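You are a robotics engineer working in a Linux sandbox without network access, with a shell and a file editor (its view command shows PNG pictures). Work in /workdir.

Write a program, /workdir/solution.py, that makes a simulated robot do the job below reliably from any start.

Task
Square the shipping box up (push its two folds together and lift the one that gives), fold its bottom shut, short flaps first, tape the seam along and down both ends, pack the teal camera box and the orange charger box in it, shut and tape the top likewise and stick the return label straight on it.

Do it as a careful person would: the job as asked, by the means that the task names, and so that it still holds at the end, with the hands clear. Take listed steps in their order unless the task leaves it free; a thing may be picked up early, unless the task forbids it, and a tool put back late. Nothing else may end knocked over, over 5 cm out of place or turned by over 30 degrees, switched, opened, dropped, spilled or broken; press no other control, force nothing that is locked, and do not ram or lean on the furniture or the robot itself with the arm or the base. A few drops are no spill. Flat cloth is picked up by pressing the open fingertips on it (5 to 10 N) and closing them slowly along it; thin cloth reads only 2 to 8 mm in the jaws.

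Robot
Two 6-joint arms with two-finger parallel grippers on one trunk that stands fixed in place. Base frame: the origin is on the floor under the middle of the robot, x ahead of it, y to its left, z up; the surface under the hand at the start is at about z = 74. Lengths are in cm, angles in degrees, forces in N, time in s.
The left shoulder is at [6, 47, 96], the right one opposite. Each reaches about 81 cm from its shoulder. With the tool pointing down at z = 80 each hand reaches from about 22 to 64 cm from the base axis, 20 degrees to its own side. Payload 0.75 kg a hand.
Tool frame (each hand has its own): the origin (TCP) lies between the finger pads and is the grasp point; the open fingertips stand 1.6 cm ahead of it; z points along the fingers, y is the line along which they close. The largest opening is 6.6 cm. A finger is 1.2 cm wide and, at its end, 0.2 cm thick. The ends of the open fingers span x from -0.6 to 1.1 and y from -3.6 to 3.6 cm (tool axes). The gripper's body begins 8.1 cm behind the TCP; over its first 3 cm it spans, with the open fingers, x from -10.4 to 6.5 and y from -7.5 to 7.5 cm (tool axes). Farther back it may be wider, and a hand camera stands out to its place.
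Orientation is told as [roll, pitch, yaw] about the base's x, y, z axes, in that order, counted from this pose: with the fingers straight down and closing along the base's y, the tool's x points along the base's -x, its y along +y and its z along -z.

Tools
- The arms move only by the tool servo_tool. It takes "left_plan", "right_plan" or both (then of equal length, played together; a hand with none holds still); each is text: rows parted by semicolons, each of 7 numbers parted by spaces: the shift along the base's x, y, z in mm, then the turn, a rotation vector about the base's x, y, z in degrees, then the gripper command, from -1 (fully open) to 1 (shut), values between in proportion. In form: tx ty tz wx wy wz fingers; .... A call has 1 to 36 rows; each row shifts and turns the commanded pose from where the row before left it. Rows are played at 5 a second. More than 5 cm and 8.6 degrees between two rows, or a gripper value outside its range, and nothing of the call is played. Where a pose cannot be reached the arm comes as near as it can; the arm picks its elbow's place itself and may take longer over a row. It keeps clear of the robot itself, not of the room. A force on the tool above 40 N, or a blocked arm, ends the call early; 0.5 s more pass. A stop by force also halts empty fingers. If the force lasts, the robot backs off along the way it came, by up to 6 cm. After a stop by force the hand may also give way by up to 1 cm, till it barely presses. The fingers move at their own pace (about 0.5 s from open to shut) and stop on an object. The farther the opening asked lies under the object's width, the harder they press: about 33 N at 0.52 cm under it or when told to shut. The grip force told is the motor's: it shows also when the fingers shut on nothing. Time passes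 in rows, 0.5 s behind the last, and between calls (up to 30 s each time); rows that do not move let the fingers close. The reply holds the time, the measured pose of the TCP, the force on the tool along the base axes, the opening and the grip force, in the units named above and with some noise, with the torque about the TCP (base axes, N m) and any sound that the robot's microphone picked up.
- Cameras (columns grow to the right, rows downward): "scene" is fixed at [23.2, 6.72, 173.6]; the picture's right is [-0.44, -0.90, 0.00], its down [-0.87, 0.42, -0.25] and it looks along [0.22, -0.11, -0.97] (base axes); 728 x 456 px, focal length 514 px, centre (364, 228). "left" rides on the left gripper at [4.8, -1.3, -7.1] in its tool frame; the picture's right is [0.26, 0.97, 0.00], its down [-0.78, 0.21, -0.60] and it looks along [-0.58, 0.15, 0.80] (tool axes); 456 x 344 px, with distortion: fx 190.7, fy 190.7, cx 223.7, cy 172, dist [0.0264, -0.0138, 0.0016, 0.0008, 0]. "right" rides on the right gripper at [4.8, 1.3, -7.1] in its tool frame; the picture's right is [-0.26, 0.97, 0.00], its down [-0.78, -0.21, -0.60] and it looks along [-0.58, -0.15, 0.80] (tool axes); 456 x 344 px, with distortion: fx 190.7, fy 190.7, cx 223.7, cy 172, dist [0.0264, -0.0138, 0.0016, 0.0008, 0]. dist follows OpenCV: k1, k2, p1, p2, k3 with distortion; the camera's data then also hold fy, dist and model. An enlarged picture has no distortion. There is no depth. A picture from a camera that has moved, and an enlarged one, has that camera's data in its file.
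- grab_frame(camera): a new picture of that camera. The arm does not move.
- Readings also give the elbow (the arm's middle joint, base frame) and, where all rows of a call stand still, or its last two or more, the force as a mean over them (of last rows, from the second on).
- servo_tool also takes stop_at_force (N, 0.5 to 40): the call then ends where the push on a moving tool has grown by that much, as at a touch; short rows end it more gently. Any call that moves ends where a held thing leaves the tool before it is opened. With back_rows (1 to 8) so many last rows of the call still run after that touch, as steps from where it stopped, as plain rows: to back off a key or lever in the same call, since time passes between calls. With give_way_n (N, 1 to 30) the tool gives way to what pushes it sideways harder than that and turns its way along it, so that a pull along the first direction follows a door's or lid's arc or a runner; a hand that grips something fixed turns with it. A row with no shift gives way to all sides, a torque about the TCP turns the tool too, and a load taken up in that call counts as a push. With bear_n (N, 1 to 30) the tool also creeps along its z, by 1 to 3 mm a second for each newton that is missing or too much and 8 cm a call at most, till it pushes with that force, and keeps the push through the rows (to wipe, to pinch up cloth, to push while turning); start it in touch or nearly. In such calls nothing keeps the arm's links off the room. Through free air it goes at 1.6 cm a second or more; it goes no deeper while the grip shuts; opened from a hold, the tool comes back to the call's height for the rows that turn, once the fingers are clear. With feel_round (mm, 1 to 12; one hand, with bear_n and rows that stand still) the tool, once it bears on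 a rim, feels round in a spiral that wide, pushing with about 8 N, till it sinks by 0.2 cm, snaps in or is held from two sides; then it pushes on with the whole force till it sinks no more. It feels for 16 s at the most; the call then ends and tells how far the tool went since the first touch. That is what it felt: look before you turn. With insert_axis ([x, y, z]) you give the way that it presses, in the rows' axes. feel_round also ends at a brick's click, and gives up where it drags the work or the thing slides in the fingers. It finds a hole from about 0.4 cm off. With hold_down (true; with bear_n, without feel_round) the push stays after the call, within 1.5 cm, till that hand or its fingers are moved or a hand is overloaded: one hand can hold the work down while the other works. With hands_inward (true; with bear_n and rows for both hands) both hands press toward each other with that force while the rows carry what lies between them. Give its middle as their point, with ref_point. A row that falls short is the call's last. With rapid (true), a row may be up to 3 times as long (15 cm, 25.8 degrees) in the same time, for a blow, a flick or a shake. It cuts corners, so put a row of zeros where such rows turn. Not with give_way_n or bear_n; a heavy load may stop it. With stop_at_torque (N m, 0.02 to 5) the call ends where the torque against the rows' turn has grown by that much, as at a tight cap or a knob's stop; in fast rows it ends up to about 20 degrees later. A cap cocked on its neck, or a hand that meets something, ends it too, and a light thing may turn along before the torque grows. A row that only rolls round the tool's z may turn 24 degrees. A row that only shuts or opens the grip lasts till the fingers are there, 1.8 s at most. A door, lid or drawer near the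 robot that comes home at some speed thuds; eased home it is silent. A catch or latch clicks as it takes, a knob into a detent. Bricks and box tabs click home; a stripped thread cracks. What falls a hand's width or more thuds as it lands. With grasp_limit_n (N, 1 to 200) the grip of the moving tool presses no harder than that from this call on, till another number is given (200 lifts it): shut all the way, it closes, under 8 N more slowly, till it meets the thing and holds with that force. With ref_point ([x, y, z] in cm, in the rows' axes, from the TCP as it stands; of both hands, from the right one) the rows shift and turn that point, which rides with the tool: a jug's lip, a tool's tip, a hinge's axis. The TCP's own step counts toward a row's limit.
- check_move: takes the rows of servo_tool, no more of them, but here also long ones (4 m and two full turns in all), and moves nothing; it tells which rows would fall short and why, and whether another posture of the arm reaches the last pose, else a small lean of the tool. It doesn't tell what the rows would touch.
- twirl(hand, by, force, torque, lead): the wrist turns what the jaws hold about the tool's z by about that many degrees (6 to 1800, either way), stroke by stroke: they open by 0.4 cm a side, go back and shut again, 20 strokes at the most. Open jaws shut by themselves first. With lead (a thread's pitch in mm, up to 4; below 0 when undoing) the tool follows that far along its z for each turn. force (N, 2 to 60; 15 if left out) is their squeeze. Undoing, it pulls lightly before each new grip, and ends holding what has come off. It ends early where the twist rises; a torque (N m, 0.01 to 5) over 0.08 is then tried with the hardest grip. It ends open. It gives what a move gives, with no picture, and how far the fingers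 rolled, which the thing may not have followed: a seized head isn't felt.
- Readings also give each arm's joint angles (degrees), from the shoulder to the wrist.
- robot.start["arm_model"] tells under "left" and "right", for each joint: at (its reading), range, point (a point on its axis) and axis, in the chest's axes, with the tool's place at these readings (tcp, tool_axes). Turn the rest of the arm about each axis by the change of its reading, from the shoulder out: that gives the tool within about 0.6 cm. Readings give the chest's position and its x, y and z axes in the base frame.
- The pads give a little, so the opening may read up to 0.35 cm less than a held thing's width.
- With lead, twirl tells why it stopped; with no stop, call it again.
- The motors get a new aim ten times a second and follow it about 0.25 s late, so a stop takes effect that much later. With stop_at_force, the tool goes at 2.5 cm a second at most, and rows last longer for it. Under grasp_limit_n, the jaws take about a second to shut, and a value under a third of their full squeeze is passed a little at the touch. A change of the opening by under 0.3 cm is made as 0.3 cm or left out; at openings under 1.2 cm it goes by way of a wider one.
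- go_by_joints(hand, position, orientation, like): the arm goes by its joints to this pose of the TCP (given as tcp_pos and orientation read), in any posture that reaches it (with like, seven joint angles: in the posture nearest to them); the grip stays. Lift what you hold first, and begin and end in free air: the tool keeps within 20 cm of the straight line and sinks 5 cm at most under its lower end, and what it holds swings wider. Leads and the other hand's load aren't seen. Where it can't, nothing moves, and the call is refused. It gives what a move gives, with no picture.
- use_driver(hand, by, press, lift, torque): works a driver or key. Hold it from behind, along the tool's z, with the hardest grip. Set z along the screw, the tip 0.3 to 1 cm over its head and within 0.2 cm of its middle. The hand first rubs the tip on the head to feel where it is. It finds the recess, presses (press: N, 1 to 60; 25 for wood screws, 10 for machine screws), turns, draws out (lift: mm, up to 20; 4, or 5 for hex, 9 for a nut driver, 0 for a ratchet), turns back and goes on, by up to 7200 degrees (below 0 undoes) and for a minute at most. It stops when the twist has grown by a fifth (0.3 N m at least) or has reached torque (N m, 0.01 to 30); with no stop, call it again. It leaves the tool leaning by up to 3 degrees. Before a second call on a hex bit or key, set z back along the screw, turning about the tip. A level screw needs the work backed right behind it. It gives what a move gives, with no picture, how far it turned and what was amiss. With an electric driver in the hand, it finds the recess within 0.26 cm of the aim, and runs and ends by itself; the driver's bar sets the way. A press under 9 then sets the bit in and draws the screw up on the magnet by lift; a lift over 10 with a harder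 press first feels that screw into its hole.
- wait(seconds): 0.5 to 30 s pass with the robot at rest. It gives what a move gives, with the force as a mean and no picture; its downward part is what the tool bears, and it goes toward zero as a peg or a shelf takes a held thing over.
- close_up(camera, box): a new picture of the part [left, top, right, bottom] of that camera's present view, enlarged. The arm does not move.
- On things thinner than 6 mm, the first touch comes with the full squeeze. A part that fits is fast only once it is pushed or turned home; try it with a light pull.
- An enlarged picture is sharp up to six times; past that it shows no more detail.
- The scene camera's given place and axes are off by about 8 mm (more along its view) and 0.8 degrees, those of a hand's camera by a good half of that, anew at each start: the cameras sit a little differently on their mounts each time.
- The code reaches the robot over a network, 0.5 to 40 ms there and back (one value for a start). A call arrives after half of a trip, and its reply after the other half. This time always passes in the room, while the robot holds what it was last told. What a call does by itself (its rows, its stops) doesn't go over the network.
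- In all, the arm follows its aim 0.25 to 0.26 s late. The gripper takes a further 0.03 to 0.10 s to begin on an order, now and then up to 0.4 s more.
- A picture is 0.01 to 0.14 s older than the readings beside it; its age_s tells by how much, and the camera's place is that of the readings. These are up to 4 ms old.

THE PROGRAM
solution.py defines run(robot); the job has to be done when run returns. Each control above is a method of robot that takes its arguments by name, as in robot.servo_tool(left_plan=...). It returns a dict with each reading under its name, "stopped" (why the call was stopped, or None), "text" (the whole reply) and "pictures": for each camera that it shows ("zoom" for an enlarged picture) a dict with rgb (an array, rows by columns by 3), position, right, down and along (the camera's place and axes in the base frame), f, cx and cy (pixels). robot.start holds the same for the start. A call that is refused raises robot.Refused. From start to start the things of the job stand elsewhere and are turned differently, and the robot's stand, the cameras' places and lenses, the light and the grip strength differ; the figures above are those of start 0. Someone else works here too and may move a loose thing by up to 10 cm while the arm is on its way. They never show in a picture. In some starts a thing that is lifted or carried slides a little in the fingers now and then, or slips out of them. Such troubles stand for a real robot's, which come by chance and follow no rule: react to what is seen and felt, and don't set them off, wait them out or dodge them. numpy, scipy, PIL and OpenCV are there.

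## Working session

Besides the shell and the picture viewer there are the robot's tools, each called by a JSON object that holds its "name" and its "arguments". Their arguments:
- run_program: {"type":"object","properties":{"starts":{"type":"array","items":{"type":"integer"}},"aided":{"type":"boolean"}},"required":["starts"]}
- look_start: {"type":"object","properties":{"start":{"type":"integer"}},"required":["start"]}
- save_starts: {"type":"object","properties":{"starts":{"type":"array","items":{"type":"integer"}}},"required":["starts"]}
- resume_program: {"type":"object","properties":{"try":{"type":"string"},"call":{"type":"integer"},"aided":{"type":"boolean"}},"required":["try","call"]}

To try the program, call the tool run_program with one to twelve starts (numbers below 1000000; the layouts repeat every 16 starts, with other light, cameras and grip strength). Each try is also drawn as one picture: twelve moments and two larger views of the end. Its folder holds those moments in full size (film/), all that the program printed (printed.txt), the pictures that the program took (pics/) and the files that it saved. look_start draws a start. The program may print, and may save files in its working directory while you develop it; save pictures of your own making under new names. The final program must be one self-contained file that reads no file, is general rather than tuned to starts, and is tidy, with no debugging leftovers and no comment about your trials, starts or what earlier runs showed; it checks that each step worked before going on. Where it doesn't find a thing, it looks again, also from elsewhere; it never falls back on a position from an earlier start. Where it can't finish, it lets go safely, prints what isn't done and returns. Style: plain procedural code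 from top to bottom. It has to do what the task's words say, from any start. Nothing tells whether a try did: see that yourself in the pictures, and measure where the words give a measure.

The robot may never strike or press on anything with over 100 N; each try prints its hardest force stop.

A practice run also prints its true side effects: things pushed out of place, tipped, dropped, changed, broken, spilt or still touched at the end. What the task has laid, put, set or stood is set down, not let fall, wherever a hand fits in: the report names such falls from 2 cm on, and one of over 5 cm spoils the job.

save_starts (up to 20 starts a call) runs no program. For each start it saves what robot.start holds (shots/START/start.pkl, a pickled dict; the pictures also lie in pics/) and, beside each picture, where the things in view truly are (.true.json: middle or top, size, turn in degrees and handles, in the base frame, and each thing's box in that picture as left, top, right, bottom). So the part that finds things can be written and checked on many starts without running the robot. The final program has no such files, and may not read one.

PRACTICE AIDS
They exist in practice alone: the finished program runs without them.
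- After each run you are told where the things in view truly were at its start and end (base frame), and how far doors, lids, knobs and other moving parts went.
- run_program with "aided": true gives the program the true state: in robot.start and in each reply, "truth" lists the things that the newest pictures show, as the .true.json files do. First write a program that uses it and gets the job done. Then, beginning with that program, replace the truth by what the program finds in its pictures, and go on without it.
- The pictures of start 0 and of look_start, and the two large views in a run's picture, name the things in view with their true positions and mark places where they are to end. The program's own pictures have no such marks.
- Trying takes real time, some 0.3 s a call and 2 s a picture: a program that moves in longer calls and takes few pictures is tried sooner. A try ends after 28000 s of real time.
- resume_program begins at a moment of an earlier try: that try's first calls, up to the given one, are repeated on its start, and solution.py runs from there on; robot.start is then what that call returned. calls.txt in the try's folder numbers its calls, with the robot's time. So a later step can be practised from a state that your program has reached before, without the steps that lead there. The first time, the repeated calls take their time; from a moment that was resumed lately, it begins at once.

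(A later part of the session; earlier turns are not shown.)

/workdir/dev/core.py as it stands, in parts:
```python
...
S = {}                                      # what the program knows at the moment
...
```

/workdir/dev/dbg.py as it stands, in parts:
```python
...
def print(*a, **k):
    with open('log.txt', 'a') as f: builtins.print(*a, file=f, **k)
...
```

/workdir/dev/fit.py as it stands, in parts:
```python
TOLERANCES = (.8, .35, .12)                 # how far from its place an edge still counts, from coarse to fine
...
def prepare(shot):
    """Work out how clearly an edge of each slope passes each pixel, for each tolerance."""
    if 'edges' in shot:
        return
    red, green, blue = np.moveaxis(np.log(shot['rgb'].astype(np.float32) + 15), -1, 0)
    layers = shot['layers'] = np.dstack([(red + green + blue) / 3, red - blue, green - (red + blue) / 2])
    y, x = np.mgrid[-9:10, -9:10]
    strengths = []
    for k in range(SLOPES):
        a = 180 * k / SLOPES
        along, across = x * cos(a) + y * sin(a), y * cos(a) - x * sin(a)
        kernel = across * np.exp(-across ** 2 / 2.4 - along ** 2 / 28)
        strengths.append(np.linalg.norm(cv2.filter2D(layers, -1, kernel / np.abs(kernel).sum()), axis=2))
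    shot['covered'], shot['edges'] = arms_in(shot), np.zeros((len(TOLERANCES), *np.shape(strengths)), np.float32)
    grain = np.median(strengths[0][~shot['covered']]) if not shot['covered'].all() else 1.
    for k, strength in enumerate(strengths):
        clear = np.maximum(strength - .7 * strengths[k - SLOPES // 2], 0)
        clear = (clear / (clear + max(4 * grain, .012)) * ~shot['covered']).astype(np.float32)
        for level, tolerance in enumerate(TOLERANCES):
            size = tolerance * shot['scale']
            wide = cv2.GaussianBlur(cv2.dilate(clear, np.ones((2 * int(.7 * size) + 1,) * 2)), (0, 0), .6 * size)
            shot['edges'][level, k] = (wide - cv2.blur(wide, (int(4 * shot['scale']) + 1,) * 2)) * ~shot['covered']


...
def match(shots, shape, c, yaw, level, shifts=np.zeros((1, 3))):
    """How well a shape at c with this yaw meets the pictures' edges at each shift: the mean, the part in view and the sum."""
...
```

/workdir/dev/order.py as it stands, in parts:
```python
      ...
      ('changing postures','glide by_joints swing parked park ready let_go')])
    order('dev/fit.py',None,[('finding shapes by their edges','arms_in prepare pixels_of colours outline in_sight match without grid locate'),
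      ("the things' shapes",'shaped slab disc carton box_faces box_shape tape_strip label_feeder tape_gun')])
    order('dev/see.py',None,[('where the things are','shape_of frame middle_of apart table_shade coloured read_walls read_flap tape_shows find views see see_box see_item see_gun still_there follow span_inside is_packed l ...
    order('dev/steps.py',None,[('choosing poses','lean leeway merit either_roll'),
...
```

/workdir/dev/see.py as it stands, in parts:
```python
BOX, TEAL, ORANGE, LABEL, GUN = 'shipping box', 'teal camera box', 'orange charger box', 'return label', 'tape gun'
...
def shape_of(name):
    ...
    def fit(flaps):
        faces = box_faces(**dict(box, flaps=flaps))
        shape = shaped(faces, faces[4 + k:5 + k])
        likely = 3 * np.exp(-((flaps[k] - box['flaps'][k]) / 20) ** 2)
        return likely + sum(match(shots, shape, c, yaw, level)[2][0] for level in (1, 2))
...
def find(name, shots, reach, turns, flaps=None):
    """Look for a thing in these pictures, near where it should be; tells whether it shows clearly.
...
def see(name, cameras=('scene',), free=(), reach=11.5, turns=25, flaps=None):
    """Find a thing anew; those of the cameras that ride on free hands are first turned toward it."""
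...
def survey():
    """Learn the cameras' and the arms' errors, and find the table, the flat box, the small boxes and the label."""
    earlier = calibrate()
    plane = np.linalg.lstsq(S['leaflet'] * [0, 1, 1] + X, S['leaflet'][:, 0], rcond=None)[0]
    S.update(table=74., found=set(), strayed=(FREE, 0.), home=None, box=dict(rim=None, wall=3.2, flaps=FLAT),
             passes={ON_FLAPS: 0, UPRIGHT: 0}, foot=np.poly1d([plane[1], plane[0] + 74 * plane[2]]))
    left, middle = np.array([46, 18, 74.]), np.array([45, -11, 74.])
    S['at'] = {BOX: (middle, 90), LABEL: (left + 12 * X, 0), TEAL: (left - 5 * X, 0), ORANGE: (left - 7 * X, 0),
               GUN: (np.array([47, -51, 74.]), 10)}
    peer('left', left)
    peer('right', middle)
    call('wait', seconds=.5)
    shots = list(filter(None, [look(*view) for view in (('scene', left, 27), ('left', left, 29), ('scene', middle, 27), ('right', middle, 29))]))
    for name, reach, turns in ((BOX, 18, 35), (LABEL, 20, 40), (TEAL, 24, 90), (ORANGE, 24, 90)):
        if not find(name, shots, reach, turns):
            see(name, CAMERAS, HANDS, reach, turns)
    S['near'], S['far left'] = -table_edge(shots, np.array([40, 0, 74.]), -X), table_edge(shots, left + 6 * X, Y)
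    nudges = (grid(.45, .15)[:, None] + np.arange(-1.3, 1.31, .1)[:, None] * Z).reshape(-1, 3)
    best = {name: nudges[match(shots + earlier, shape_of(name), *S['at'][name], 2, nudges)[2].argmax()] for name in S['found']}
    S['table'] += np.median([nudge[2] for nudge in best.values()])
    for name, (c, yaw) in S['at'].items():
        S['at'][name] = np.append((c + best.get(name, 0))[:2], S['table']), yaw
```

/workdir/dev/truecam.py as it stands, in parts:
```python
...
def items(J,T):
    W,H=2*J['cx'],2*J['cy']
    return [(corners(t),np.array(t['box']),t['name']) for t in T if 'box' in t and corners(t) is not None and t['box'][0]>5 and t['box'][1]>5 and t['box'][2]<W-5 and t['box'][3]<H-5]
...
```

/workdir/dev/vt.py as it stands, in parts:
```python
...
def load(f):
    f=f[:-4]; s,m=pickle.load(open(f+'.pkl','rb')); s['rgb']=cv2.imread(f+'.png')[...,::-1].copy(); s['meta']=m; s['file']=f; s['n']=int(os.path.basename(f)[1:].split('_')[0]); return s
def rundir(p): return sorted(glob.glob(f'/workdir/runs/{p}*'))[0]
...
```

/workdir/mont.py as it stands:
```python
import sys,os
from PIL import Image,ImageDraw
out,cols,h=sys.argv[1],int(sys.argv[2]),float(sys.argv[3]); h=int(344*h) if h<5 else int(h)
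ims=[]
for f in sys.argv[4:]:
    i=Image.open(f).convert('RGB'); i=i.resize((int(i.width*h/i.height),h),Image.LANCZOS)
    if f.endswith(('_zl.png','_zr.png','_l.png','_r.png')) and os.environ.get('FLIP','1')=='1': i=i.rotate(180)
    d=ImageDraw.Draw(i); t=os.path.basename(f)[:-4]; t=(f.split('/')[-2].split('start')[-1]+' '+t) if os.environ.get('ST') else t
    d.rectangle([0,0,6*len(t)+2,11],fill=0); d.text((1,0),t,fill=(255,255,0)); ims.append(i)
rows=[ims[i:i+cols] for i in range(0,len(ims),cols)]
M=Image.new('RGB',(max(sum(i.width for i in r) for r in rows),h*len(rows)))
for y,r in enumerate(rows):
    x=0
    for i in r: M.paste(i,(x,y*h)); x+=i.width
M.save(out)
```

{"name": "run_program", "arguments": {"starts": [17,18,35,21,22,27,29,30,57,56,42,47], "aided": true}}

```text
start 17: the program did not end by itself; ended at 72 s after 38 calls; force stops 0; side effects: none; picture: runs/120_start17/film.png
truly, at the start (base frame, cm): teal camera box middle [51.5, 8.2, 76.1], turned -76.0 degrees; shipping box inside top [49.1, -13.5, 82.3], turned -111.0 degrees; orange charger box middle [40.6, 10.9, 75.7], turned 138.0 degrees; return label middle [65.1, 12.1, 81.5], turned -85.0 degrees; shipping box back bottom flap middle [39.0, -26.8, 75.1], turned to 0.0 degrees (shut 90.0, open 0.0); shipping box back wall middle [47.6, -30.1, 75.1], turned to 178.0 degrees (shut 90.0, open 0.0); shipping box front bottom flap middle [44.7, -11.9, 74.2], turned to 0.0 degrees (shut 90.0, open 0.0); shipping box left bottom flap middle [46.1, -9.2, 74.8], turned to 0.0 degrees (shut 90.0, open 0.0); shipping box left wall middle [54.3, -12.3, 74.8], turned to 2.0 degrees (shut 90.0, open 0.0); shipping box back top flap middle [56.1, -33.3, 75.1], turned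 to 0.0 degrees (shut 90.0, open 0.0); shipping box front top flap middle [61.8, -18.4, 74.2], turned to 0.0 degrees (shut 90.0, open 0.0); shipping box left top flap middle [62.5, -15.4, 74.8], turned to 0.0 degrees (shut 90.0, open 0.0); red tape gun middle [53.0, -53.4, 76.9], turned 11.0 degrees; label feeder middle [67.7, 12.3, 77.7], turned -85.0 degrees
truly, at the end (base frame, cm): teal camera box middle [51.5, 8.2, 76.1], turned -76.0 degrees; shipping box inside top [49.1, -13.5, 82.3], turned -111.0 degrees; orange charger box middle [40.6, 10.9, 75.7], turned 138.0 degrees; return label middle [65.1, 12.1, 81.5], turned -85.0 degrees; shipping box back bottom flap middle [39.0, -26.8, 75.1], turned to 0.0 degrees (shut 90.0, open 0.0); shipping box back wall middle [47.6, -30.1, 75.1], turned to 178.0 degrees (shut 90.0, open 0.0); shipping box back top flap middle [56.1, -33.3, 75.1], turned to 0.0 degrees (shut 90.0, open 0.0)
truly, parts that move: shipping box back bottom flap turns from 90 (shut) to 0 (open) degrees: 0 at the start, 0 to 0 on the way, 0 at the end; shipping box back wall turns from 90 (shut) to 0 (open) degrees: 178 at the start, 178 to 178 on the way, 178 at the end; shipping box front bottom flap turns from 90 (shut) to 0 (open) degrees: 0 at the start, 0 to 0 on the way, 0 at the end; shipping box left bottom flap turns from 90 (shut) to 0 (open) degrees: 0 at the start, 0 to 0 on the way, 0 at the end; shipping box left wall turns from 90 (shut) to 0 (open) degrees: 2 at the start, 2 to 2 on the way, 2 at the end; shipping box back top flap turns from 90 (shut) to 0 (open) degrees: 0 at the start, 0 to 0 on the way, 0 at the end; shipping box front top flap turns from 90 (shut) to 0 (open) degrees: 0 at the start, 0 to 0 on the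 way, 0 at the end; shipping box left top flap turns from 90 (shut) to 0 (open) degrees: 0 at the start, 0 to 0 on the way, 0 at the end

start 18: the program ran to its end; ended at 1694 s after 843 calls; force stops 0; side effects: none; picture: runs/120_start18/film.png
truly, at the start (base frame, cm): shipping box middle [46.9, -13.6, 74.2], turned -74.0 degrees; teal camera box middle [41.2, 13.5, 76.1], turned 98.0 degrees; shipping box inside top [42.6, -14.8, 82.3], turned -74.0 degrees; orange charger box middle [32.4, 10.2, 75.7], turned 99.0 degrees; return label middle [51.9, 14.9, 81.5], turned -114.0 degrees; label feeder middle [54.2, 13.9, 77.7], turned -114.0 degrees; shipping box left bottom flap middle [37.7, -13.1, 74.8], turned to 0.0 degrees (shut 90.0, open 0.0); shipping box left wall middle [46.1, -10.7, 74.8], turned to 2.0 degrees (shut 90.0, open 0.0); shipping box front bottom flap middle [38.1, -16.1, 74.2], turned to 0.0 degrees (shut 90.0, open 0.0); shipping box left top flap middle [54.5, -8.2, 74.8], turned to 0.0 degrees (shut 90.0, open 0.0); shipping box front top flap middle [55.7, -11.0, 74.2], turned to 0.0 degrees (shut 90.0, open 0.0); shipping box back bottom flap middle [42.5, -31.5, 75.1], turned to 0.0 degrees (shut 90.0, open 0.0); shipping box back wall middle [51.3, -28.9, 75.1], turned to 178.0 degrees (shut 90.0, open 0.0)
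truly, at the end (base frame, cm): shipping box middle [42.5, -18.6, 79.2], turned 176.0 degrees; teal camera box middle [37.7, -11.2, 76.8], turned 86.0 degrees; shipping box inside top [43.1, -10.4, 74.8], turned 176.0 degrees; orange charger box middle [44.6, -11.3, 76.3], turned 86.0 degrees; return label middle [43.3, -14.4, 84.5], turned -94.0 degrees; shipping box front top flap middle [42.8, -14.5, 84.3], turned to 90.2 degrees (shut 90.0, open 0.0); shipping box right top flap middle [36.2, -10.0, 83.9], turned to 89.9 degrees (shut 90.0, open 0.0); shipping box left top flap middle [50.5, -10.8, 83.7], turned to 93.2 degrees (shut 90.0, open 0.0); shipping box back top flap middle [43.9, -6.3, 84.3], turned to 90.0 degrees (shut 90.0, open 0.0); shipping box right wall middle [32.2, -9.6, 79.2], turned to 92.0 degrees (shut 90.0, open 0.0); shipping box front bottom flap middle [42.8, -14.5, 74.2], turned to 90.0 degrees (shut 90.0, open 0.0); shipping box left wall middle [54.5, -11.2, 79.2], turned to 92.0 degrees (shut 90.0, open 0.0)
truly, parts that move: shipping box left bottom flap turns from 90 (shut) to 0 (open) degrees: 0 at the start, -0.6 to 143.7 on the way, 89.7 at the end; shipping box left wall turns from 90 (shut) to 0 (open) degrees: 2 at the start, 2 to 133.5 on the way, 92 at the end; shipping box front bottom flap turns from 90 (shut) to 0 (open) degrees: 0 at the start, -0.4 to 90.3 on the way, 90 at the end; shipping box left top flap turns from 90 (shut) to 0 (open) degrees: 0 at the start, -0.1 to 153.3 on the way, 93.2 at the end; shipping box front top flap turns from 90 (shut) to 0 (open) degrees: 0 at the start, -33.7 to 90.6 on the way, 90.2 at the end; shipping box back bottom flap turns from 90 (shut) to 0 (open) degrees: 0 at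 the start, -156.3 to 90.3 on the way, 90 at the end; shipping box back wall turns from 90 (shut) to 0 (open) degrees: 178 at the start, 46.5 to 178 on the way, 88 at the end; shipping box back top flap turns from 90 (shut) to 0 (open) degrees: 0 at the start, -36.4 to 90.3 on the way, 90 at the end

start 35: the simulator could not run this start; take another

start 21: the simulator could not run this start; take another

start 22: the program did not end by itself; ended at 71 s after 38 calls; force stops 0; side effects: none; picture: runs/120_start22/film.png
truly, at the start (base frame, cm): teal camera box middle [42.5, 23.0, 76.1], turned -7.0 degrees; shipping box inside top [42.4, -8.5, 82.3], turned -110.0 degrees; orange charger box middle [34.0, 11.5, 75.7], turned 100.0 degrees; return label middle [57.9, 18.6, 81.5], turned -100.0 degrees; shipping box back bottom flap middle [32.6, -21.9, 75.1], turned to 0.0 degrees (shut 90.0, open 0.0); shipping box front bottom flap middle [38.0, -6.9, 74.2], turned to 0.0 degrees (shut 90.0, open 0.0); shipping box left bottom flap middle [39.4, -4.2, 74.8], turned to 0.0 degrees (shut 90.0, open 0.0); shipping box back wall middle [41.2, -25.0, 75.1], turned to 178.0 degrees (shut 90.0, open 0.0); shipping box left wall middle [47.6, -7.1, 74.8], turned to 2.0 degrees (shut 90.0, open 0.0); shipping box back top flap middle [49.8, -28.1, 75.1], turned to 0.0 degrees (shut 90.0, open 0.0); shipping box left top flap middle [55.8, -10.1, 74.8], turned to 0.0 degrees (shut 90.0, open 0.0); shipping box front top flap middle [55.2, -13.1, 74.2], turned to 0.0 degrees (shut 90.0, open 0.0); label feeder middle [60.5, 18.1, 77.7], turned -100.0 degrees; shipping box leaflet middle [71.1, -15.5, 87.3], turned -99.0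 degrees
truly, at the end (base frame, cm): teal camera box middle [42.5, 23.0, 76.1], turned -7.0 degrees; shipping box inside top [42.4, -8.5, 82.3], turned -110.0 degrees; orange charger box middle [34.0, 11.5, 75.7], turned 100.0 degrees; return label middle [57.9, 18.6, 81.5], turned -100.0 degrees; shipping box back wall middle [41.2, -25.0, 75.1], turned to 178.0 degrees (shut 90.0, open 0.0); shipping box back bottom flap middle [32.6, -21.9, 75.1], turned to 0.0 degrees (shut 90.0, open 0.0); shipping box back top flap middle [49.8, -28.1, 75.1], turned to 0.0 degrees (shut 90.0, open 0.0); red tape gun middle [43.8, -51.4, 76.9], turned -3.0 degrees
truly, parts that move: shipping box back bottom flap turns from 90 (shut) to 0 (open) degrees: 0 at the start, 0 to 0 on the way, 0 at the end; shipping box front bottom flap turns from 90 (shut) to 0 (open) degrees: 0 at the start, 0 to 0 on the way, 0 at the end; shipping box left bottom flap turns from 90 (shut) to 0 (open) degrees: 0 at the start, 0 to 0 on the way, 0 at the end; shipping box back wall turns from 90 (shut) to 0 (open) degrees: 178 at the start, 178 to 178 on the way, 178 at the end; shipping box left wall turns from 90 (shut) to 0 (open) degrees: 2 at the start, 2 to 2 on the way, 2 at the end; shipping box back top flap turns from 90 (shut) to 0 (open) degrees: 0 at the start, 0 to 0 on the way, 0 at the end; shipping box left top flap turns from 90 (shut) to 0 (open) degrees: 0 at the start, 0 to 0 on the way, 0 at the end; shipping box front top flap turns from 90 (shut) to 0 (open) degrees: 0 at the start, 0 to 0 on the way, 0 at the end

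start 27: the program ran to its end; ended at 1622 s after 794 calls; force stops 0; side effects: none; picture: runs/120_start27/film.png
truly, at the start (base frame, cm): teal camera box middle [47.7, 18.7, 76.1], turned -63.0 degrees; shipping box inside top [41.9, -8.3, 82.3], turned -97.0 degrees; orange charger box middle [32.6, 12.3, 75.7], turned 81.0 degrees; return label middle [58.9, 12.5, 81.5], turned -90.0 degrees; shipping box left bottom flap middle [38.1, -4.8, 74.8], turned to 0.0 degrees (shut 90.0, open 0.0); shipping box front bottom flap middle [37.3, -7.7, 74.2], turned to 0.0 degrees (shut 90.0, open 0.0); shipping box back bottom flap middle [35.3, -23.6, 75.1], turned to 0.0 degrees (shut 90.0, open 0.0); shipping box left wall middle [46.7, -5.9, 74.8], turned to 2.0 degrees (shut 90.0, open 0.0); label feeder middle [61.5, 12.5, 77.7], turned -90.0 degrees; shipping box back wall middle [44.3, -24.7, 75.1], turned to 178.0 degrees (shut 90.0, open 0.0); shipping box left top flap middle [55.4, -7.0, 74.8], turned to 0.0 degrees (shut 90.0, open 0.0); shipping box front top flap middle [55.4, -10.0, 74.2], turned to 0.0 degrees (shut 90.0, open 0.0); shipping box back top flap middle [53.4, -25.9, 75.1], turned to 0.0 degrees (shut 90.0, open 0.0)
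truly, at the end (base frame, cm): shipping box middle [43.1, -19.6, 79.2], turned 175.0 degrees; teal camera box middle [38.2, -11.9, 76.8], turned -94.0 degrees; shipping box inside top [43.9, -11.4, 74.8], turned 175.0 degrees; orange charger box middle [44.9, -12.2, 76.2], turned -95.0 degrees; return label middle [44.0, -15.9, 84.5], turned -95.0 degrees; shipping box front top flap middle [43.5, -15.5, 84.3], turned to 90.2 degrees (shut 90.0, open 0.0); shipping box right top flap middle [37.0, -10.9, 83.9], turned to 89.9 degrees (shut 90.0, open 0.0); shipping box left top flap middle [51.2, -12.0, 83.7], turned to 92.7 degrees (shut 90.0, open 0.0); shipping box back top flap middle [44.6, -7.3, 84.3], turned to 90.0 degrees (shut 90.0, open 0.0); shipping box right wall middle [32.9, -10.4, 79.2], turned to 91.3 degrees (shut 90.0, open 0.0); shipping box front bottom flap middle [43.5, -15.5, 74.2], turned to 90.0 degrees (shut 90.0, open 0.0); shipping box left wall middle [55.2, -12.4, 79.2], turned to 91.3 degrees (shut 90.0, open 0.0)
truly, parts that move: shipping box left bottom flap turns from 90 (shut) to 0 (open) degrees: 0 at the start, -2.9 to 142.5 on the way, 89.7 at the end; shipping box front bottom flap turns from 90 (shut) to 0 (open) degrees: 0 at the start, 0 to 90.3 on the way, 90 at the end; shipping box back bottom flap turns from 90 (shut) to 0 (open) degrees: 0 at the start, -150.5 to 90.3 on the way, 90 at the end; shipping box left wall turns from 90 (shut) to 0 (open) degrees: 2 at the start, 2 to 132.8 on the way, 91.3 at the end; shipping box back wall turns from 90 (shut) to 0 (open) degrees: 178 at the start, 47.2 to 178 on the way, 88.7 at the end; shipping box left top flap turns from 90 (shut) to 0 (open) degrees: 0 at the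 start, -0.3 to 152.6 on the way, 92.7 at the end; shipping box front top flap turns from 90 (shut) to 0 (open) degrees: 0 at the start, -34.4 to 90.5 on the way, 90.2 at the end; shipping box back top flap turns from 90 (shut) to 0 (open) degrees: 0 at the start, -33.9 to 90.3 on the way, 90 at the end

start 29: the simulator could not run this start; take another

start 30: the program ran to its end; ended at 1501 s after 724 calls; force stops 0; side effects: none; picture: runs/120_start30/film.png
truly, at the start (base frame, cm): shipping box middle [45.1, -8.2, 74.2], turned -76.0 degrees; teal camera box middle [46.0, 23.5, 76.1], turned -75.0 degrees; shipping box inside top [40.8, -9.3, 82.3], turned -76.0 degrees; orange charger box middle [35.9, 27.1, 75.7], turned 3.0 degrees; return label middle [56.8, 24.5, 81.5], turned -89.0 degrees; shipping box left bottom flap middle [35.9, -7.5, 74.8], turned to 0.0 degrees (shut 90.0, open 0.0); shipping box front bottom flap middle [36.3, -10.5, 74.2], turned to 0.0 degrees (shut 90.0, open 0.0); shipping box left wall middle [44.4, -5.3, 74.8], turned to 2.0 degrees (shut 90.0, open 0.0); shipping box back bottom flap middle [40.3, -26.0, 75.1], turned to 0.0 degrees (shut 90.0, open 0.0); shipping box left top flap middle [52.8, -3.1, 74.8], turned to 0.0 degrees (shut 90.0, open 0.0); shipping box front top flap middle [53.9, -5.9, 74.2], turned to 0.0 degrees (shut 90.0, open 0.0); shipping box back wall middle [49.1, -23.7, 75.1], turned to 178.0 degrees (shut 90.0, open 0.0); shipping box back top flap middle [57.9, -21.4, 75.1], turned to 0.0 degrees (shut 90.0, open 0.0); label feeder middle [59.4, 24.5, 77.7], turned -89.0 degrees
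truly, at the end (base frame, cm): shipping box middle [43.4, -18.0, 79.2], turned 175.0 degrees; teal camera box middle [38.9, -10.5, 76.8], turned -96.0 degrees; shipping box inside top [44.1, -9.9, 74.8], turned 175.0 degrees; orange charger box middle [45.7, -11.0, 76.3], turned 85.0 degrees; return label middle [44.3, -13.8, 84.5], turned -95.0 degrees; shipping box front top flap middle [43.7, -14.0, 84.3], turned to 90.2 degrees (shut 90.0, open 0.0); shipping box right top flap middle [37.3, -9.4, 83.9], turned to 90.0 degrees (shut 90.0, open 0.0); shipping box left top flap middle [51.5, -10.4, 83.8], turned to 91.5 degrees (shut 90.0, open 0.0); shipping box back top flap middle [45.0, -5.8, 84.3], turned to 90.0 degrees (shut 90.0, open 0.0); shipping box right wall middle [33.2, -8.9, 79.2], turned to 91.9 degrees (shut 90.0, open 0.0); red tape gun middle [48.3, -48.8, 76.9], turned -3.0 degrees; shipping box front bottom flap middle [43.7, -14.0, 74.2], turned to 90.0 degrees (shut 90.0, open 0.0); shipping box left wall middle [55.5, -10.9, 79.2], turned to 91.9 degrees (shut 90.0, open 0.0)
truly, parts that move: shipping box left bottom flap turns from 90 (shut) to 0 (open) degrees: 0 at the start, -3.1 to 142.8 on the way, 89.7 at the end; shipping box front bottom flap turns from 90 (shut) to 0 (open) degrees: 0 at the start, -1.7 to 90.3 on the way, 90 at the end; shipping box left wall turns from 90 (shut) to 0 (open) degrees: 2 at the start, 2 to 134.9 on the way, 91.9 at the end; shipping box back bottom flap turns from 90 (shut) to 0 (open) degrees: 0 at the start, -150.1 to 90.3 on the way, 90 at the end; shipping box left top flap turns from 90 (shut) to 0 (open) degrees: 0 at the start, -0.4 to 150.7 on the way, 91.5 at the end; shipping box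 front top flap turns from 90 (shut) to 0 (open) degrees: 0 at the start, -34.1 to 90.5 on the way, 90.2 at the end; shipping box back wall turns from 90 (shut) to 0 (open) degrees: 178 at the start, 45.1 to 178 on the way, 88.1 at the end; shipping box back top flap turns from 90 (shut) to 0 (open) degrees: 0 at the start, -33 to 90.3 on the way, 90 at the end

start 57: the simulator could not run this start; take another

start 56: the simulator could not run this start; take another

start 42: the program ran to its end; ended at 1979 s after 974 calls; force stops 0; side effects: none; picture: runs/120_start42/film.png
truly, at the start (base frame, cm): shipping box middle [36.6, -3.7, 74.2], turned -82.0 degrees; teal camera box middle [41.8, 31.0, 76.1], turned -112.0 degrees; shipping box inside top [32.2, -4.3, 82.3], turned -82.0 degrees; orange charger box middle [32.7, 27.7, 75.7], turned -89.0 degrees; return label middle [57.7, 27.4, 81.5], turned -110.0 degrees; shipping box left bottom flap middle [27.5, -1.9, 74.8], turned to 0.0 degrees (shut 90.0, open 0.0); shipping box front bottom flap middle [27.5, -5.0, 74.2], turned to 0.0 degrees (shut 90.0, open 0.0); shipping box left wall middle [36.2, -0.7, 74.8], turned to 2.0 degrees (shut 90.0, open 0.0); shipping box left top flap middle [44.8, 0.4, 74.8], turned to 0.0 degrees (shut 90.0, open 0.0); shipping box back bottom flap middle [29.7, -20.8, 75.1], turned to 0.0 degrees (shut 90.0, open 0.0); shipping box front top flap middle [45.6, -2.5, 74.2], turned to 0.0 degrees (shut 90.0, open 0.0); shipping box back wall middle [38.7, -19.6, 75.1], turned to 178.0 degrees (shut 90.0, open 0.0); label feeder middle [60.2, 26.5, 77.7], turned -110.0 degrees; shipping box back top flap middle [47.8, -18.3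, 75.1], turned to 0.0 degrees (shut 90.0, open 0.0)
truly, at the end (base frame, cm): shipping box middle [44.8, -18.0, 79.2], turned 178.0 degrees; teal camera box middle [39.7, -10.2, 76.8], turned -92.0 degrees; shipping box inside top [45.1, -9.8, 74.8], turned 178.0 degrees; orange charger box middle [46.3, -10.4, 76.2], turned -92.0 degrees; return label middle [45.0, -13.6, 84.5], turned -92.0 degrees; shipping box front top flap middle [45.0, -13.9, 84.3], turned to 90.2 degrees (shut 90.0, open 0.0); shipping box right top flap middle [38.2, -9.6, 83.9], turned to 89.9 degrees (shut 90.0, open 0.0); shipping box back top flap middle [45.7, -5.7, 84.3], turned to 90.0 degrees (shut 90.0, open 0.0); shipping box left top flap middle [52.4, -10.0, 83.9], turned to 90.5 degrees (shut 90.0, open 0.0); shipping box right wall middle [34.1, -9.4, 79.2], turned to 91.3 degrees (shut 90.0, open 0.0); red tape gun middle [44.4, -44.2, 76.9], turned 10.0 degrees; shipping box left wall middle [56.5, -10.2, 79.2], turned to 91.3 degrees (shut 90.0, open 0.0)
truly, parts that move: shipping box left bottom flap turns from 90 (shut) to 0 (open) degrees: 0 at the start, -1.5 to 141 on the way, 89.7 at the end; shipping box front bottom flap turns from 90 (shut) to 0 (open) degrees: 0 at the start, -0.2 to 90.4 on the way, 90 at the end; shipping box left wall turns from 90 (shut) to 0 (open) degrees: 2 at the start, 2 to 134.5 on the way, 91.3 at the end; shipping box left top flap turns from 90 (shut) to 0 (open) degrees: 0 at the start, -0.3 to 149.1 on the way, 90.5 at the end; shipping box back bottom flap turns from 90 (shut) to 0 (open) degrees: 0 at the start, -148.4 to 90.4 on the way, 90 at the end; shipping box front top flap turns from 90 (shut) to 0 (open) degrees: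 0 at the start, -33.3 to 90.4 on the way, 90.2 at the end; shipping box back wall turns from 90 (shut) to 0 (open) degrees: 178 at the start, 45.5 to 178 on the way, 88.7 at the end; shipping box back top flap turns from 90 (shut) to 0 (open) degrees: 0 at the start, -34.3 to 90.3 on the way, 90 at the end

start 47: the program did not end by itself; ended at 69 s after 37 calls; force stops 0; side effects: none; picture: runs/120_start47/film.png
truly, at the start (base frame, cm): teal camera box middle [40.7, 11.2, 76.1], turned -122.0 degrees; shipping box inside top [34.9, -8.4, 82.3], turned -105.0 degrees; orange charger box middle [31.2, 20.5, 75.7], turned -86.0 degrees; return label middle [51.7, 19.3, 81.5], turned -84.0 degrees; shipping box left bottom flap middle [31.6, -4.4, 74.8], turned to 0.0 degrees (shut 90.0, open 0.0); shipping box front bottom flap middle [30.4, -7.2, 74.2], turned to 0.0 degrees (shut 90.0, open 0.0); shipping box left wall middle [40.0, -6.7, 74.8], turned to 2.0 degrees (shut 90.0, open 0.0); shipping box back bottom flap middle [26.2, -22.6, 75.1], turned to 0.0 degrees (shut 90.0, open 0.0); shipping box back wall middle [35.0, -25.0, 75.1], turned to 178.0 degrees (shut 90.0, open 0.0); shipping box left top flap middle [48.4, -9.0, 74.8], turned to 0.0 degrees (shut 90.0, open 0.0); shipping box front top flap middle [48.0, -12.0, 74.2], turned to 0.0 degrees (shut 90.0, open 0.0); shipping box back top flap middle [43.8, -27.4, 75.1], turned to 0.0 degrees (shut 90.0, open 0.0); label feeder middle [54.3, 19.6, 77.7], turned -84.0 degrees; shipping box leaflet middle [74.2, -9.4, 87.3], turned -87.0 degrees
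truly, at the end (base frame, cm): teal camera box middle [40.7, 11.2, 76.1], turned -122.0 degrees; shipping box inside top [34.9, -8.4, 82.3], turned -105.0 degrees; orange charger box middle [31.2, 20.5, 75.7], turned -86.0 degrees; return label middle [51.7, 19.3, 81.5], turned -84.0 degrees; shipping box back wall middle [35.0, -25.0, 75.1], turned to 178.0 degrees (shut 90.0, open 0.0); shipping box back top flap middle [43.8, -27.4, 75.1], turned to 0.0 degrees (shut 90.0, open 0.0); shipping box back bottom flap middle [26.2, -22.6, 75.1], turned to 0.0 degrees (shut 90.0, open 0.0); red tape gun middle [45.0, -48.9, 76.9], turned 29.0 degrees; label feeder middle [54.3, 19.6, 77.7], turned -84.0 degrees
truly, parts that move: shipping box left bottom flap turns from 90 (shut) to 0 (open) degrees: 0 at the start, 0 to 0 on the way, 0 at the end; shipping box front bottom flap turns from 90 (shut) to 0 (open) degrees: 0 at the start, 0 to 0 on the way, 0 at the end; shipping box left wall turns from 90 (shut) to 0 (open) degrees: 2 at the start, 2 to 2 on the way, 2 at the end; shipping box back bottom flap turns from 90 (shut) to 0 (open) degrees: 0 at the start, 0 to 0 on the way, 0 at the end; shipping box back wall turns from 90 (shut) to 0 (open) degrees: 178 at the start, 178 to 178 on the way, 178 at the end; shipping box left top flap turns from 90 (shut) to 0 (open) degrees: 0 at the start, 0 to 0 on the way, 0 at the end; shipping box front top flap turns from 90 (shut) to 0 (open) degrees: 0 at the start, 0 to 0 on the way, 0 at the end; shipping box back top flap turns from 90 (shut) to 0 (open) degrees: 0 at the start, 0 to 0 on the way, 0 at the end
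```

```bash
cd /workdir; free -m; df -h /workdir /tmp | cat; cat /sys/fs/cgroup/memory.max /sys/fs/cgroup/memory.peak /sys/fs/cgroup/memory.events 2>/dev/null; dmesg 2>/dev/null | tail -5; ls -d runs/120*; for s in 17 22 47; do echo == $s; tail -3 runs/120_start$s/log.txt | cut -c1-150; cat runs/120_start$s/printed.txt | tail -5; tail -2 runs/120_start$s/calls.txt; done; du -sh runs
```

```text
               total        used        free      shared  buff/cache   available
Mem:            3984         382        3272          13         573        3602
Swap:              0           0           0
Filesystem      Size  Used Avail Use% Mounted on
/dev/vda        252G  8.2G   74G  11% /
/dev/vda        252G  8.2G   74G  11% /
runs/120_start17
runs/120_start18
runs/120_start21
runs/120_start22
runs/120_start27
runs/120_start29
runs/120_start30
runs/120_start35
runs/120_start42
runs/120_start47
runs/120_start56
runs/120_start57
== 17
[38] saw return slsr 64.8 12.6 6 q=0.47/0.95  | T 65.1 12.1 81.5 yaw=-85.0 tilt=0
[38] saw teal slsr 51.1 8.6 105 q=0.42/0.98  | T 51.5 8.2 76.1 yaw=-76.0 tilt=0
[38] saw orange slsr 40.3 11.2 -41 q=0.44/1.00  | T 40.6 10.9 75.7 yaw=138.0 tilt=0
37 71.7 s close_up
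38 71.7 s close_up
== 22
[38] saw return slsr 57.9 18.4 -10 q=0.41/0.90  | T 57.9 18.6 81.5 yaw=-100.0 tilt=0
[38] saw teal slsr 42.4 22.9 -8 q=0.40/0.89  | T 42.5 23.0 76.1 yaw=-7.0 tilt=0
[38] saw orange slsr 33.9 11.3 99 q=0.44/1.00  | T 34.0 11.5 75.7 yaw=100.0 tilt=0
37 71.4 s close_up
38 71.5 s close_up
== 47
[37] saw return slsr 52.4 19.4 6 q=0.44/0.91  | T 51.7 19.3 81.5 yaw=-84.0 tilt=0
[37] saw teal slsr 41.3 11.2 58 q=0.42/1.00  | T 40.7 11.2 76.1 yaw=-122.0 tilt=0
[37] saw orange slsr 31.7 20.6 94 q=0.43/1.00  | T 31.2 20.5 75.7 yaw=-86.0 tilt=0
36 69.3 s close_up
37 69.4 s close_up
5.9G	runs
```

```bash
cd /workdir; ./e 120 2>/dev/null
```

```text
== 120_start17 

== 120_start18 MARK end 842 t=1693
[282] >> right hand out of reach, approached as far as the arm can: row 4 (row 4: the arm would meet the robot's body; short by 0.;[487] MISS tape r 58.9 -61.4 -14 q=0.19/0.13 ;[531] tape 1 rrrrrrrrrrrrrrrrrS grip 30;[735] MISS tape r 59.8 -59.9 -7 q=0.21/0.15 ;[779] tape 1 rrrrrrrrrrrrrrrrrSrS grip 29;[842] label_on_box 0.0 q=0.53;
== 120_start21 

== 120_start22 

== 120_start27 MARK end 793 t=1620
[473] tape 1 rrrrrrrrrrrrrrrrS grip 33;[703] >> heard: snap, rip, snap, rip @ tape/use_gun/tape_seam:1889;[730] >> heard: snap, rip, snap @ tape/use_gun/tape_seam:1889;[731] tape 1 rrSrSrrrrrrrrrrrrrrrrSrSrS grip 33;[793] label_on_box 0.0 q=0.59;
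== 120_start29 

== 120_start30 MARK end 723 t=1500
[410] tape 1 rrrrrrrrrrrrrrrrS grip 33;[435] still d=-0.3 -0.3 q=0.20/1.00;[660] tape 1 rrrrrrrrrrrrrrrrrS grip 33;[723] label_on_box 0.0 q=0.51;
== 120_start35 

== 120_start42 MARK end 973 t=1978
[168] >> stopped in row 7 (right hand): the arm was blocked (hand on something outside) @ push_folds:1232;[206] MISS slr 38.6 -16.5 95 q=0.09/0.85 w38 f0 0 -84 0;[215] still d=0.4 0.3 q=0.21/1.00;[386] MISS s 41.0 -12.8 175 q=0.28/0.54 w88 f90 90 90 90;[452] tape 0 rrrSrrrrrrrrrrrS grip 22;Trouble: the tape has not run all the way;[554] tape 0.5 rrrrrrrrrrrrrrS grip 22;Trouble: the tape has not run all the way;[652] tape 1 rrrrrrrrrrrrrrrS grip 22;[876] >> heard: snap, rip, snap, rip @ tape/use_gun/tape_seam:1889;[908] tape 1 rSrSrrrrrrrrrrrrrrrrrSrS grip 22;[973] label_on_box 0.0 q=0.52;
== 120_start47 

== 120_start56 

== 120_start57 
```

```bash
cd /workdir; python3 - <<'E'
def edit(p,*pairs):
    s=open(p).read()
    for a,b in pairs:
        assert a in s,(p,a)
        s=s.replace(a,b)
    open(p,'w').write(s)
edit('dev/fit.py',("np.zeros((len(TOLERANCES), *np.shape(strengths)), np.float32)","np.zeros((len(TOLERANCES), *np.shape(strengths)), np.float16)"))
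edit('dev/see.py',("""    best = {name: nudges[match(shots + earlier, shape_of(name), *S['at'][name], 2, nudges)[2].argmax()] for name in S['found']}
""","""    fits = dict.fromkeys(S['found'], 0.)
    for shot in map(dict, shots + earlier):
        for name in fits:
            fits[name] += match([shot], shape_of(name), *S['at'][name], 2, nudges)[2]
    best = {name: nudges[fit.argmax()] for name, fit in fits.items()}
"""))
E
cat > dev/t_mem.py <<'E'
exec(open('/workdir/dev/vt.py').read())
import resource
rss=lambda:resource.getrusage(resource.RUSAGE_SELF).ru_maxrss//1024
fs=sorted(glob.glob(rundir('120_start17')+'/p*_z*.pkl')); shots=[load(f) for f in fs]; S.update(shots[-1]['meta']['S']); print(len(shots),rss(),[s['rgb'].shape for s in shots[:2]])
t=time.time(); find(BOX,shots[-4:],18,35); print(rss(),time.time()-t,S['at'][BOX]); find(LABEL,shots[-4:],20,40); find(TEAL,shots[-4:],24,90); print(rss(),time.time()-t)
for s in map(dict,shots): prepare(s)
print('one by one',rss())
for s in shots: prepare(s)
print('all',rss())
E
python3 dev/t_mem.py; ./t 120_start42 160 172 lr | cut -c1-200; sed -n '/MARK square_up/,/MARK stand_box/p' runs/120_start42/log.txt | cut -c1-150
```

```text
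17 103 [(456, 728, 3), (347, 456, 3)]
267 5.486928701400757 (array([ 53.  , -14.56,  74.  ]), np.float64(69.22730889751267))
268 6.741883039474487
one by one 300
all 459
160 touch:1229 |L p=42.0 9.5 75.9 e=0.3 -0.3 0.5 F=-1 2 4 w=0.0 |R p=46.2 -32.5 77.0 e=-0.3 0.1 -0.3 F=1 -1 3 w=4.97  ||43.4 -3.0 74.2 y-83 t0 bK=-84 wL=11
161 touch:1229 |L p=42.0 9.6 75.6 e=0.2 -0.2 0.5 F=-7 6 4 w=0.0  
162 touch:1229 |L p=42.0 9.6 75.4 e=0.3 -0.2 0.6 F=-10 7 8 w=0.0  
163 touch:1229 |L p=42.1 9.6 75.4 e=0.3 -0.2 0.9 F=-12 10 12 w=0.0  
164 touch:1229 |L p=41.9 9.7 75.4 e=0.2 -0.1 -0.0 F=5 -6 -7 w=0.0  
165 push_folds:1230 |R p=46.1 -32.5 75.6 e=-0.4 0.1 -0.2 F=-9 -3 11 w=4.87  
166 push_folds:1232 |L p=42.3 7.4 76.6 e=0.4 -0.5 0.9 F=-8 10 6 w=0.0 |R p=46.1 -29.6 79.5 e=-0.2 0.3 -0.5 F=1 -2 -7 w=4.97  ||43.6 -2.4 74.2 y-84 t0 bK=-84 wL=22
167 push_folds:1232 |L p=43.2 6.8 76.8 e=1.1 0.3 1.2 F=-14 20 18 w=0.0 |R p=46.8 -28.7 85.8 e=0.9 -1.6 -0.3 F=-3 -14 0 w=4.97  ||44.4 -3.2 75.5 y-84 t7 bK=-83 wL=28
168 push_folds:1232 |L p=44.5 6.7 76.6 e=2.2 2.1 1.1 F=-1 1 1 w=0.0 |R p=48.4 -28.9 89.2 e=3.0 -6.3 -0.3 F=10 4 0 w=4.97  ||45.8 -2.7 78.3 y-84 t22 bK=-84 wL=3
169 let_go:409 |L p=43.9 9.3 89.3 e=0.3 -0.3 0.8 F=-1 0 -6 w=0.0 |R p=48.6 -26.8 103.0 e=0.1 0.5 1.1 F=-4 -3 -5 w=6.48  ||45.5 -2.4 74.2 y-88 t0 bK=-84 wL=5
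170 park:378 |L p=46.4 28.7 125.3 e=0.1 -0.3 0.8 F=2 -2 -3 w=0.0 |R p=30.3 -46.1 112.0 e=0.3 0.3 1.1 F=7 3 3 w=6.48  ||45.5 -2.4 74.2 y-88 t0 bK=-84
171 swing:945 |L p=33.0 26.6 116.4 e=0.0 -0.3 1.0 F=-5 0 -7 w=0.0  
172 swing:945 |R p=34.9 -32.0 113.4 e=0.1 0.3 1.3 F=7 2 5 w=6.48  
MARK square_up 117 t=222
  room 43.8 -3.1 90
[149] saw shipping slr 43.3 -3.5 96 q=0.28/0.94 w12 f0 0 -84 0 | T c=43.4 -3.0 74.2 yaw=-83 tilt=0 bK=-84 wK=169 wR=11
[168] >> stopped in row 7 (right hand): the arm was blocked (hand on something outside); the commanded pose is now the measured one @ push_folds:1232
Trouble: stopped in row 7 (right hand): the arm was blocked (hand on something outside); the commanded pose is now the measured one
[176] saw shipping slr 45.2 -2.8 91 q=0.26/0.95 w10 f0 0 -84 0 | T c=45.5 -2.4 74.2 yaw=-88 tilt=0 bK=-84 tK=-1 tR=1 wK=175
  room 44.2 -2.8 90
[206] MISS shipping slr 38.6 -16.5 95 q=0.09/0.85 w38 f0 0 -84 0 | T c=46.7 -5.9 74.2 yaw=-88 tilt=0 bK=-80 tK=-1 wK=159 wR=21
[210] saw shipping slrslr 47.5 -5.9 94 q=0.18/0.90 w7 f0 0 -84 0 | T c=46.7 -5.9 74.2 yaw=-88 tilt=0 bK=-80 tK=-1 wK=159 wR=21
  room 44.0 -5.9 90
[215] still shipping d=0.4 0.3 q=0.21/1.00
[239] saw shipping slr 46.2 -10.1 90 q=0.29/0.92 w36 f0 0 -81 0 | T c=46.3 -9.5 74.2 yaw=-88 tilt=0 bF=1 bK=-78 tK=-1 wK=147 wL=33 wR=33
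[273] saw shipping slr 46.4 -10.7 91 q=0.28/0.96 w80 f0 0 -78 0 | T c=46.4 -10.5 74.2 yaw=-88 tilt=0 bF=1 bK=-77 tK=-1 tR=1 wK=99 wL=81 wR=81
MARK stand_box 273 t=526
```

```bash
cd /workdir; ./t 120_start42 137 146 lr | cut -c1-190 | sed 's/ w=[0-9.]*//g'; ./t 120_start42 192 201 lr | cut -c1-190| sed 's/ w=[0-9.]*//g';  ./t 120_start42 226 232 lr | cut -c1-190| sed 's/ w=[0-9.]*//g'; for r in 119_start20 119_start23 119_start32 119_start40 119_start41 119_start44 120_start18 120_start27 120_start30; do sed -n '/MARK square_up/,/MARK stand_box/p' runs/$r/log.txt | grep saw | sed 's/.* w\([0-9]*\) f.*/\1/' | tr '\n' ' '; echo -n "| "; done
```

```text
137 crack_walls:1187 |L p=38.8 -5.7 91.5 e=0.2 0.3 -0.5 F=7 -8 -4 |R p=35.7 -12.9 76.0 e=0.3 0.2 0.4 F=-1 -1 -3  ||43.2 -2.0 74.4 y-83 t1 bK=-88 wL=42
138 crack_walls:1188 |R p=31.8 -13.4 80.8 e=0.4 0.1 0.1 F=4 6 -7  ||41.3 -0.4 76.4 y-84 t10 bK=-80 tF=2 wL=30
139 crack_walls:1189 |L p=39.3 -10.4 84.0 e=0.3 -0.1 -0.1 F=-9 12 4  ||43.4 -3.0 74.3 y-83 t1 bK=-88 wL=12
140 crack_walls:1190 |L p=39.3 -10.6 84.1 e=0.2 -0.3 0.0 F=-5 7 3  ||43.4 -3.0 74.2 y-83 t0 bK=-84 wL=11
141 crack_walls:1191 |L p=38.7 -4.0 89.6 e=0.3 -0.0 -0.8 F=9 -11 -4 |R p=31.6 -13.0 86.7 e=0.2 0.6 0.1 F=1 0 -6  
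142 peer:955 |L p=45.6 28.2 124.3 e=-0.1 0.1 -0.3 F=7 -3 4  
143 peer:955 |L p=34.4 28.1 114.4 e=0.0 0.1 -0.4 F=-3 0 -1  
144 peer:955 |R p=50.4 -44.7 130.3 e=0.1 -0.1 0.4 F=1 1 -3  ||43.4 -3.0 74.2 y-83 t0 
145 peer:955 |R p=34.0 -31.1 112.9 e=0.2 0.3 0.5 F=3 1 2  ||43.4 -3.0 74.2 y-83 t0 bK=-84
146 views:955  
192 push_folds:1230 |L p=45.0 10.5 75.4 e=0.2 -0.1 0.0 F=2 -2 -4 |R p=45.9 -31.9 76.3 e=0.0 0.2 0.5 F=-7 -2 4  ||45.5 -2.4 74.2 y-88 t0 bK=-84 wL=5
193 push_folds:1232 |L p=45.5 9.1 75.7 e=0.7 0.4 0.1 F=-10 14 2 |R p=46.2 -29.7 79.9 e=0.4 -0.3 -0.1 F=0 -6 -7  ||46.1 -2.2 74.2 y-89 t0 bK=-84 wL=18
194 push_folds:1232 |L p=45.7 8.0 75.6 e=0.9 0.8 0.0 F=-8 13 3 |R p=46.3 -26.9 86.5 e=0.5 -0.3 0.4 F=-8 -11 2  ||46.4 -3.4 74.2 y-88 t1 bK=-82 wL=44
195 push_folds:1232 |L p=46.4 7.0 75.3 e=1.6 1.7 -0.1 F=2 8 4 |R p=46.5 -22.6 90.6 e=0.8 -0.5 1.0 F=-7 -12 12  ||46.9 -4.7 74.2 y-89 t0 bK=-80 wL=66
196 push_folds:1240 |R p=46.4 -22.5 90.6 e=0.8 -0.4 1.1 F=-5 -11 12  ||46.9 -4.7 74.2 y-89 t0 bK=-79 wL=67
197 push_folds:1241 |R p=46.8 -32.4 78.8 e=1.0 -2.7 0.2 F=2 -10 6  ||46.9 -4.7 74.2 y-89 t0 bK=-80 wL=11
198 push_folds:1242 |L p=44.7 22.5 88.9 e=0.2 0.4 -0.3 F=10 -5 -4 |R p=46.2 -33.7 86.5 e=0.3 -0.0 -0.1 F=3 1 -5  ||46.7 -5.9 74.2 y-88 t0 bK=-80 wL=21
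199 peer:955 |L p=42.9 26.8 121.7 e=-0.0 0.1 -0.2 F=-0 -0 -5  
200 peer:955 |L p=33.6 26.6 115.8 e=0.1 0.1 0.0 F=3 -2 -1  
201 peer:955 |R p=42.4 -32.2 116.2 e=0.2 0.3 0.6 F=0 0 -4  ||46.7 -5.9 74.2 y-88 t0 bK=-80
226 push_folds:1232 |L p=46.4 5.5 75.7 e=-0.2 -0.1 0.0 F=-10 10 3 |R p=49.0 -31.9 79.6 e=-0.2 0.6 -0.4 F=3 -2 -6  ||46.5 -5.9 74.2 y-88 t0 bK=-80 wL=36
227 push_folds:1232 |L p=46.5 3.8 75.7 e=-0.3 -0.3 0.1 F=-7 9 3 |R p=48.6 -29.0 85.3 e=-0.4 0.7 -0.7 F=2 -1 -5  ||46.5 -7.8 74.3 y-88 t1 bK=-80 wL=64
228 push_folds:1232 |L p=46.6 2.2 75.4 e=-0.2 0.0 -0.0 F=2 1 2 |R p=48.5 -24.8 89.2 e=-0.1 0.4 -0.3 F=-10 -9 0  ||46.7 -9.6 75.0 y-88 t4 bK=-79 wL=85
229 push_folds:1240  ||46.7 -9.6 75.0 y-87 t4 bK=-78 wL=85
230 push_folds:1241 |R p=49.0 -32.7 78.6 e=-0.2 0.1 -0.0 F=1 -0 4  ||46.3 -9.5 74.2 y-88 t0 bK=-78 wL=46
231 push_folds:1242 |L p=45.8 19.3 88.7 e=0.1 0.5 -0.6 F=10 -6 -5 |R p=49.4 -36.5 86.4 e=-0.0 0.3 -0.2 F=2 1 -6  ||46.3 -9.5 74.2 y-88 t0 bK=-78 wL=33
232 peer:955 |L p=43.6 28.1 122.0 e=-0.1 0.8 -0.1 F=0 -2 -5  
12 36 80 | 12 32 80 | 12 34 78 | 3 12 36 80 | 3 3 12 36 80 | 12 36 78 | 3 12 36 78 | 12 34 78 | 10 34 80 | 
```

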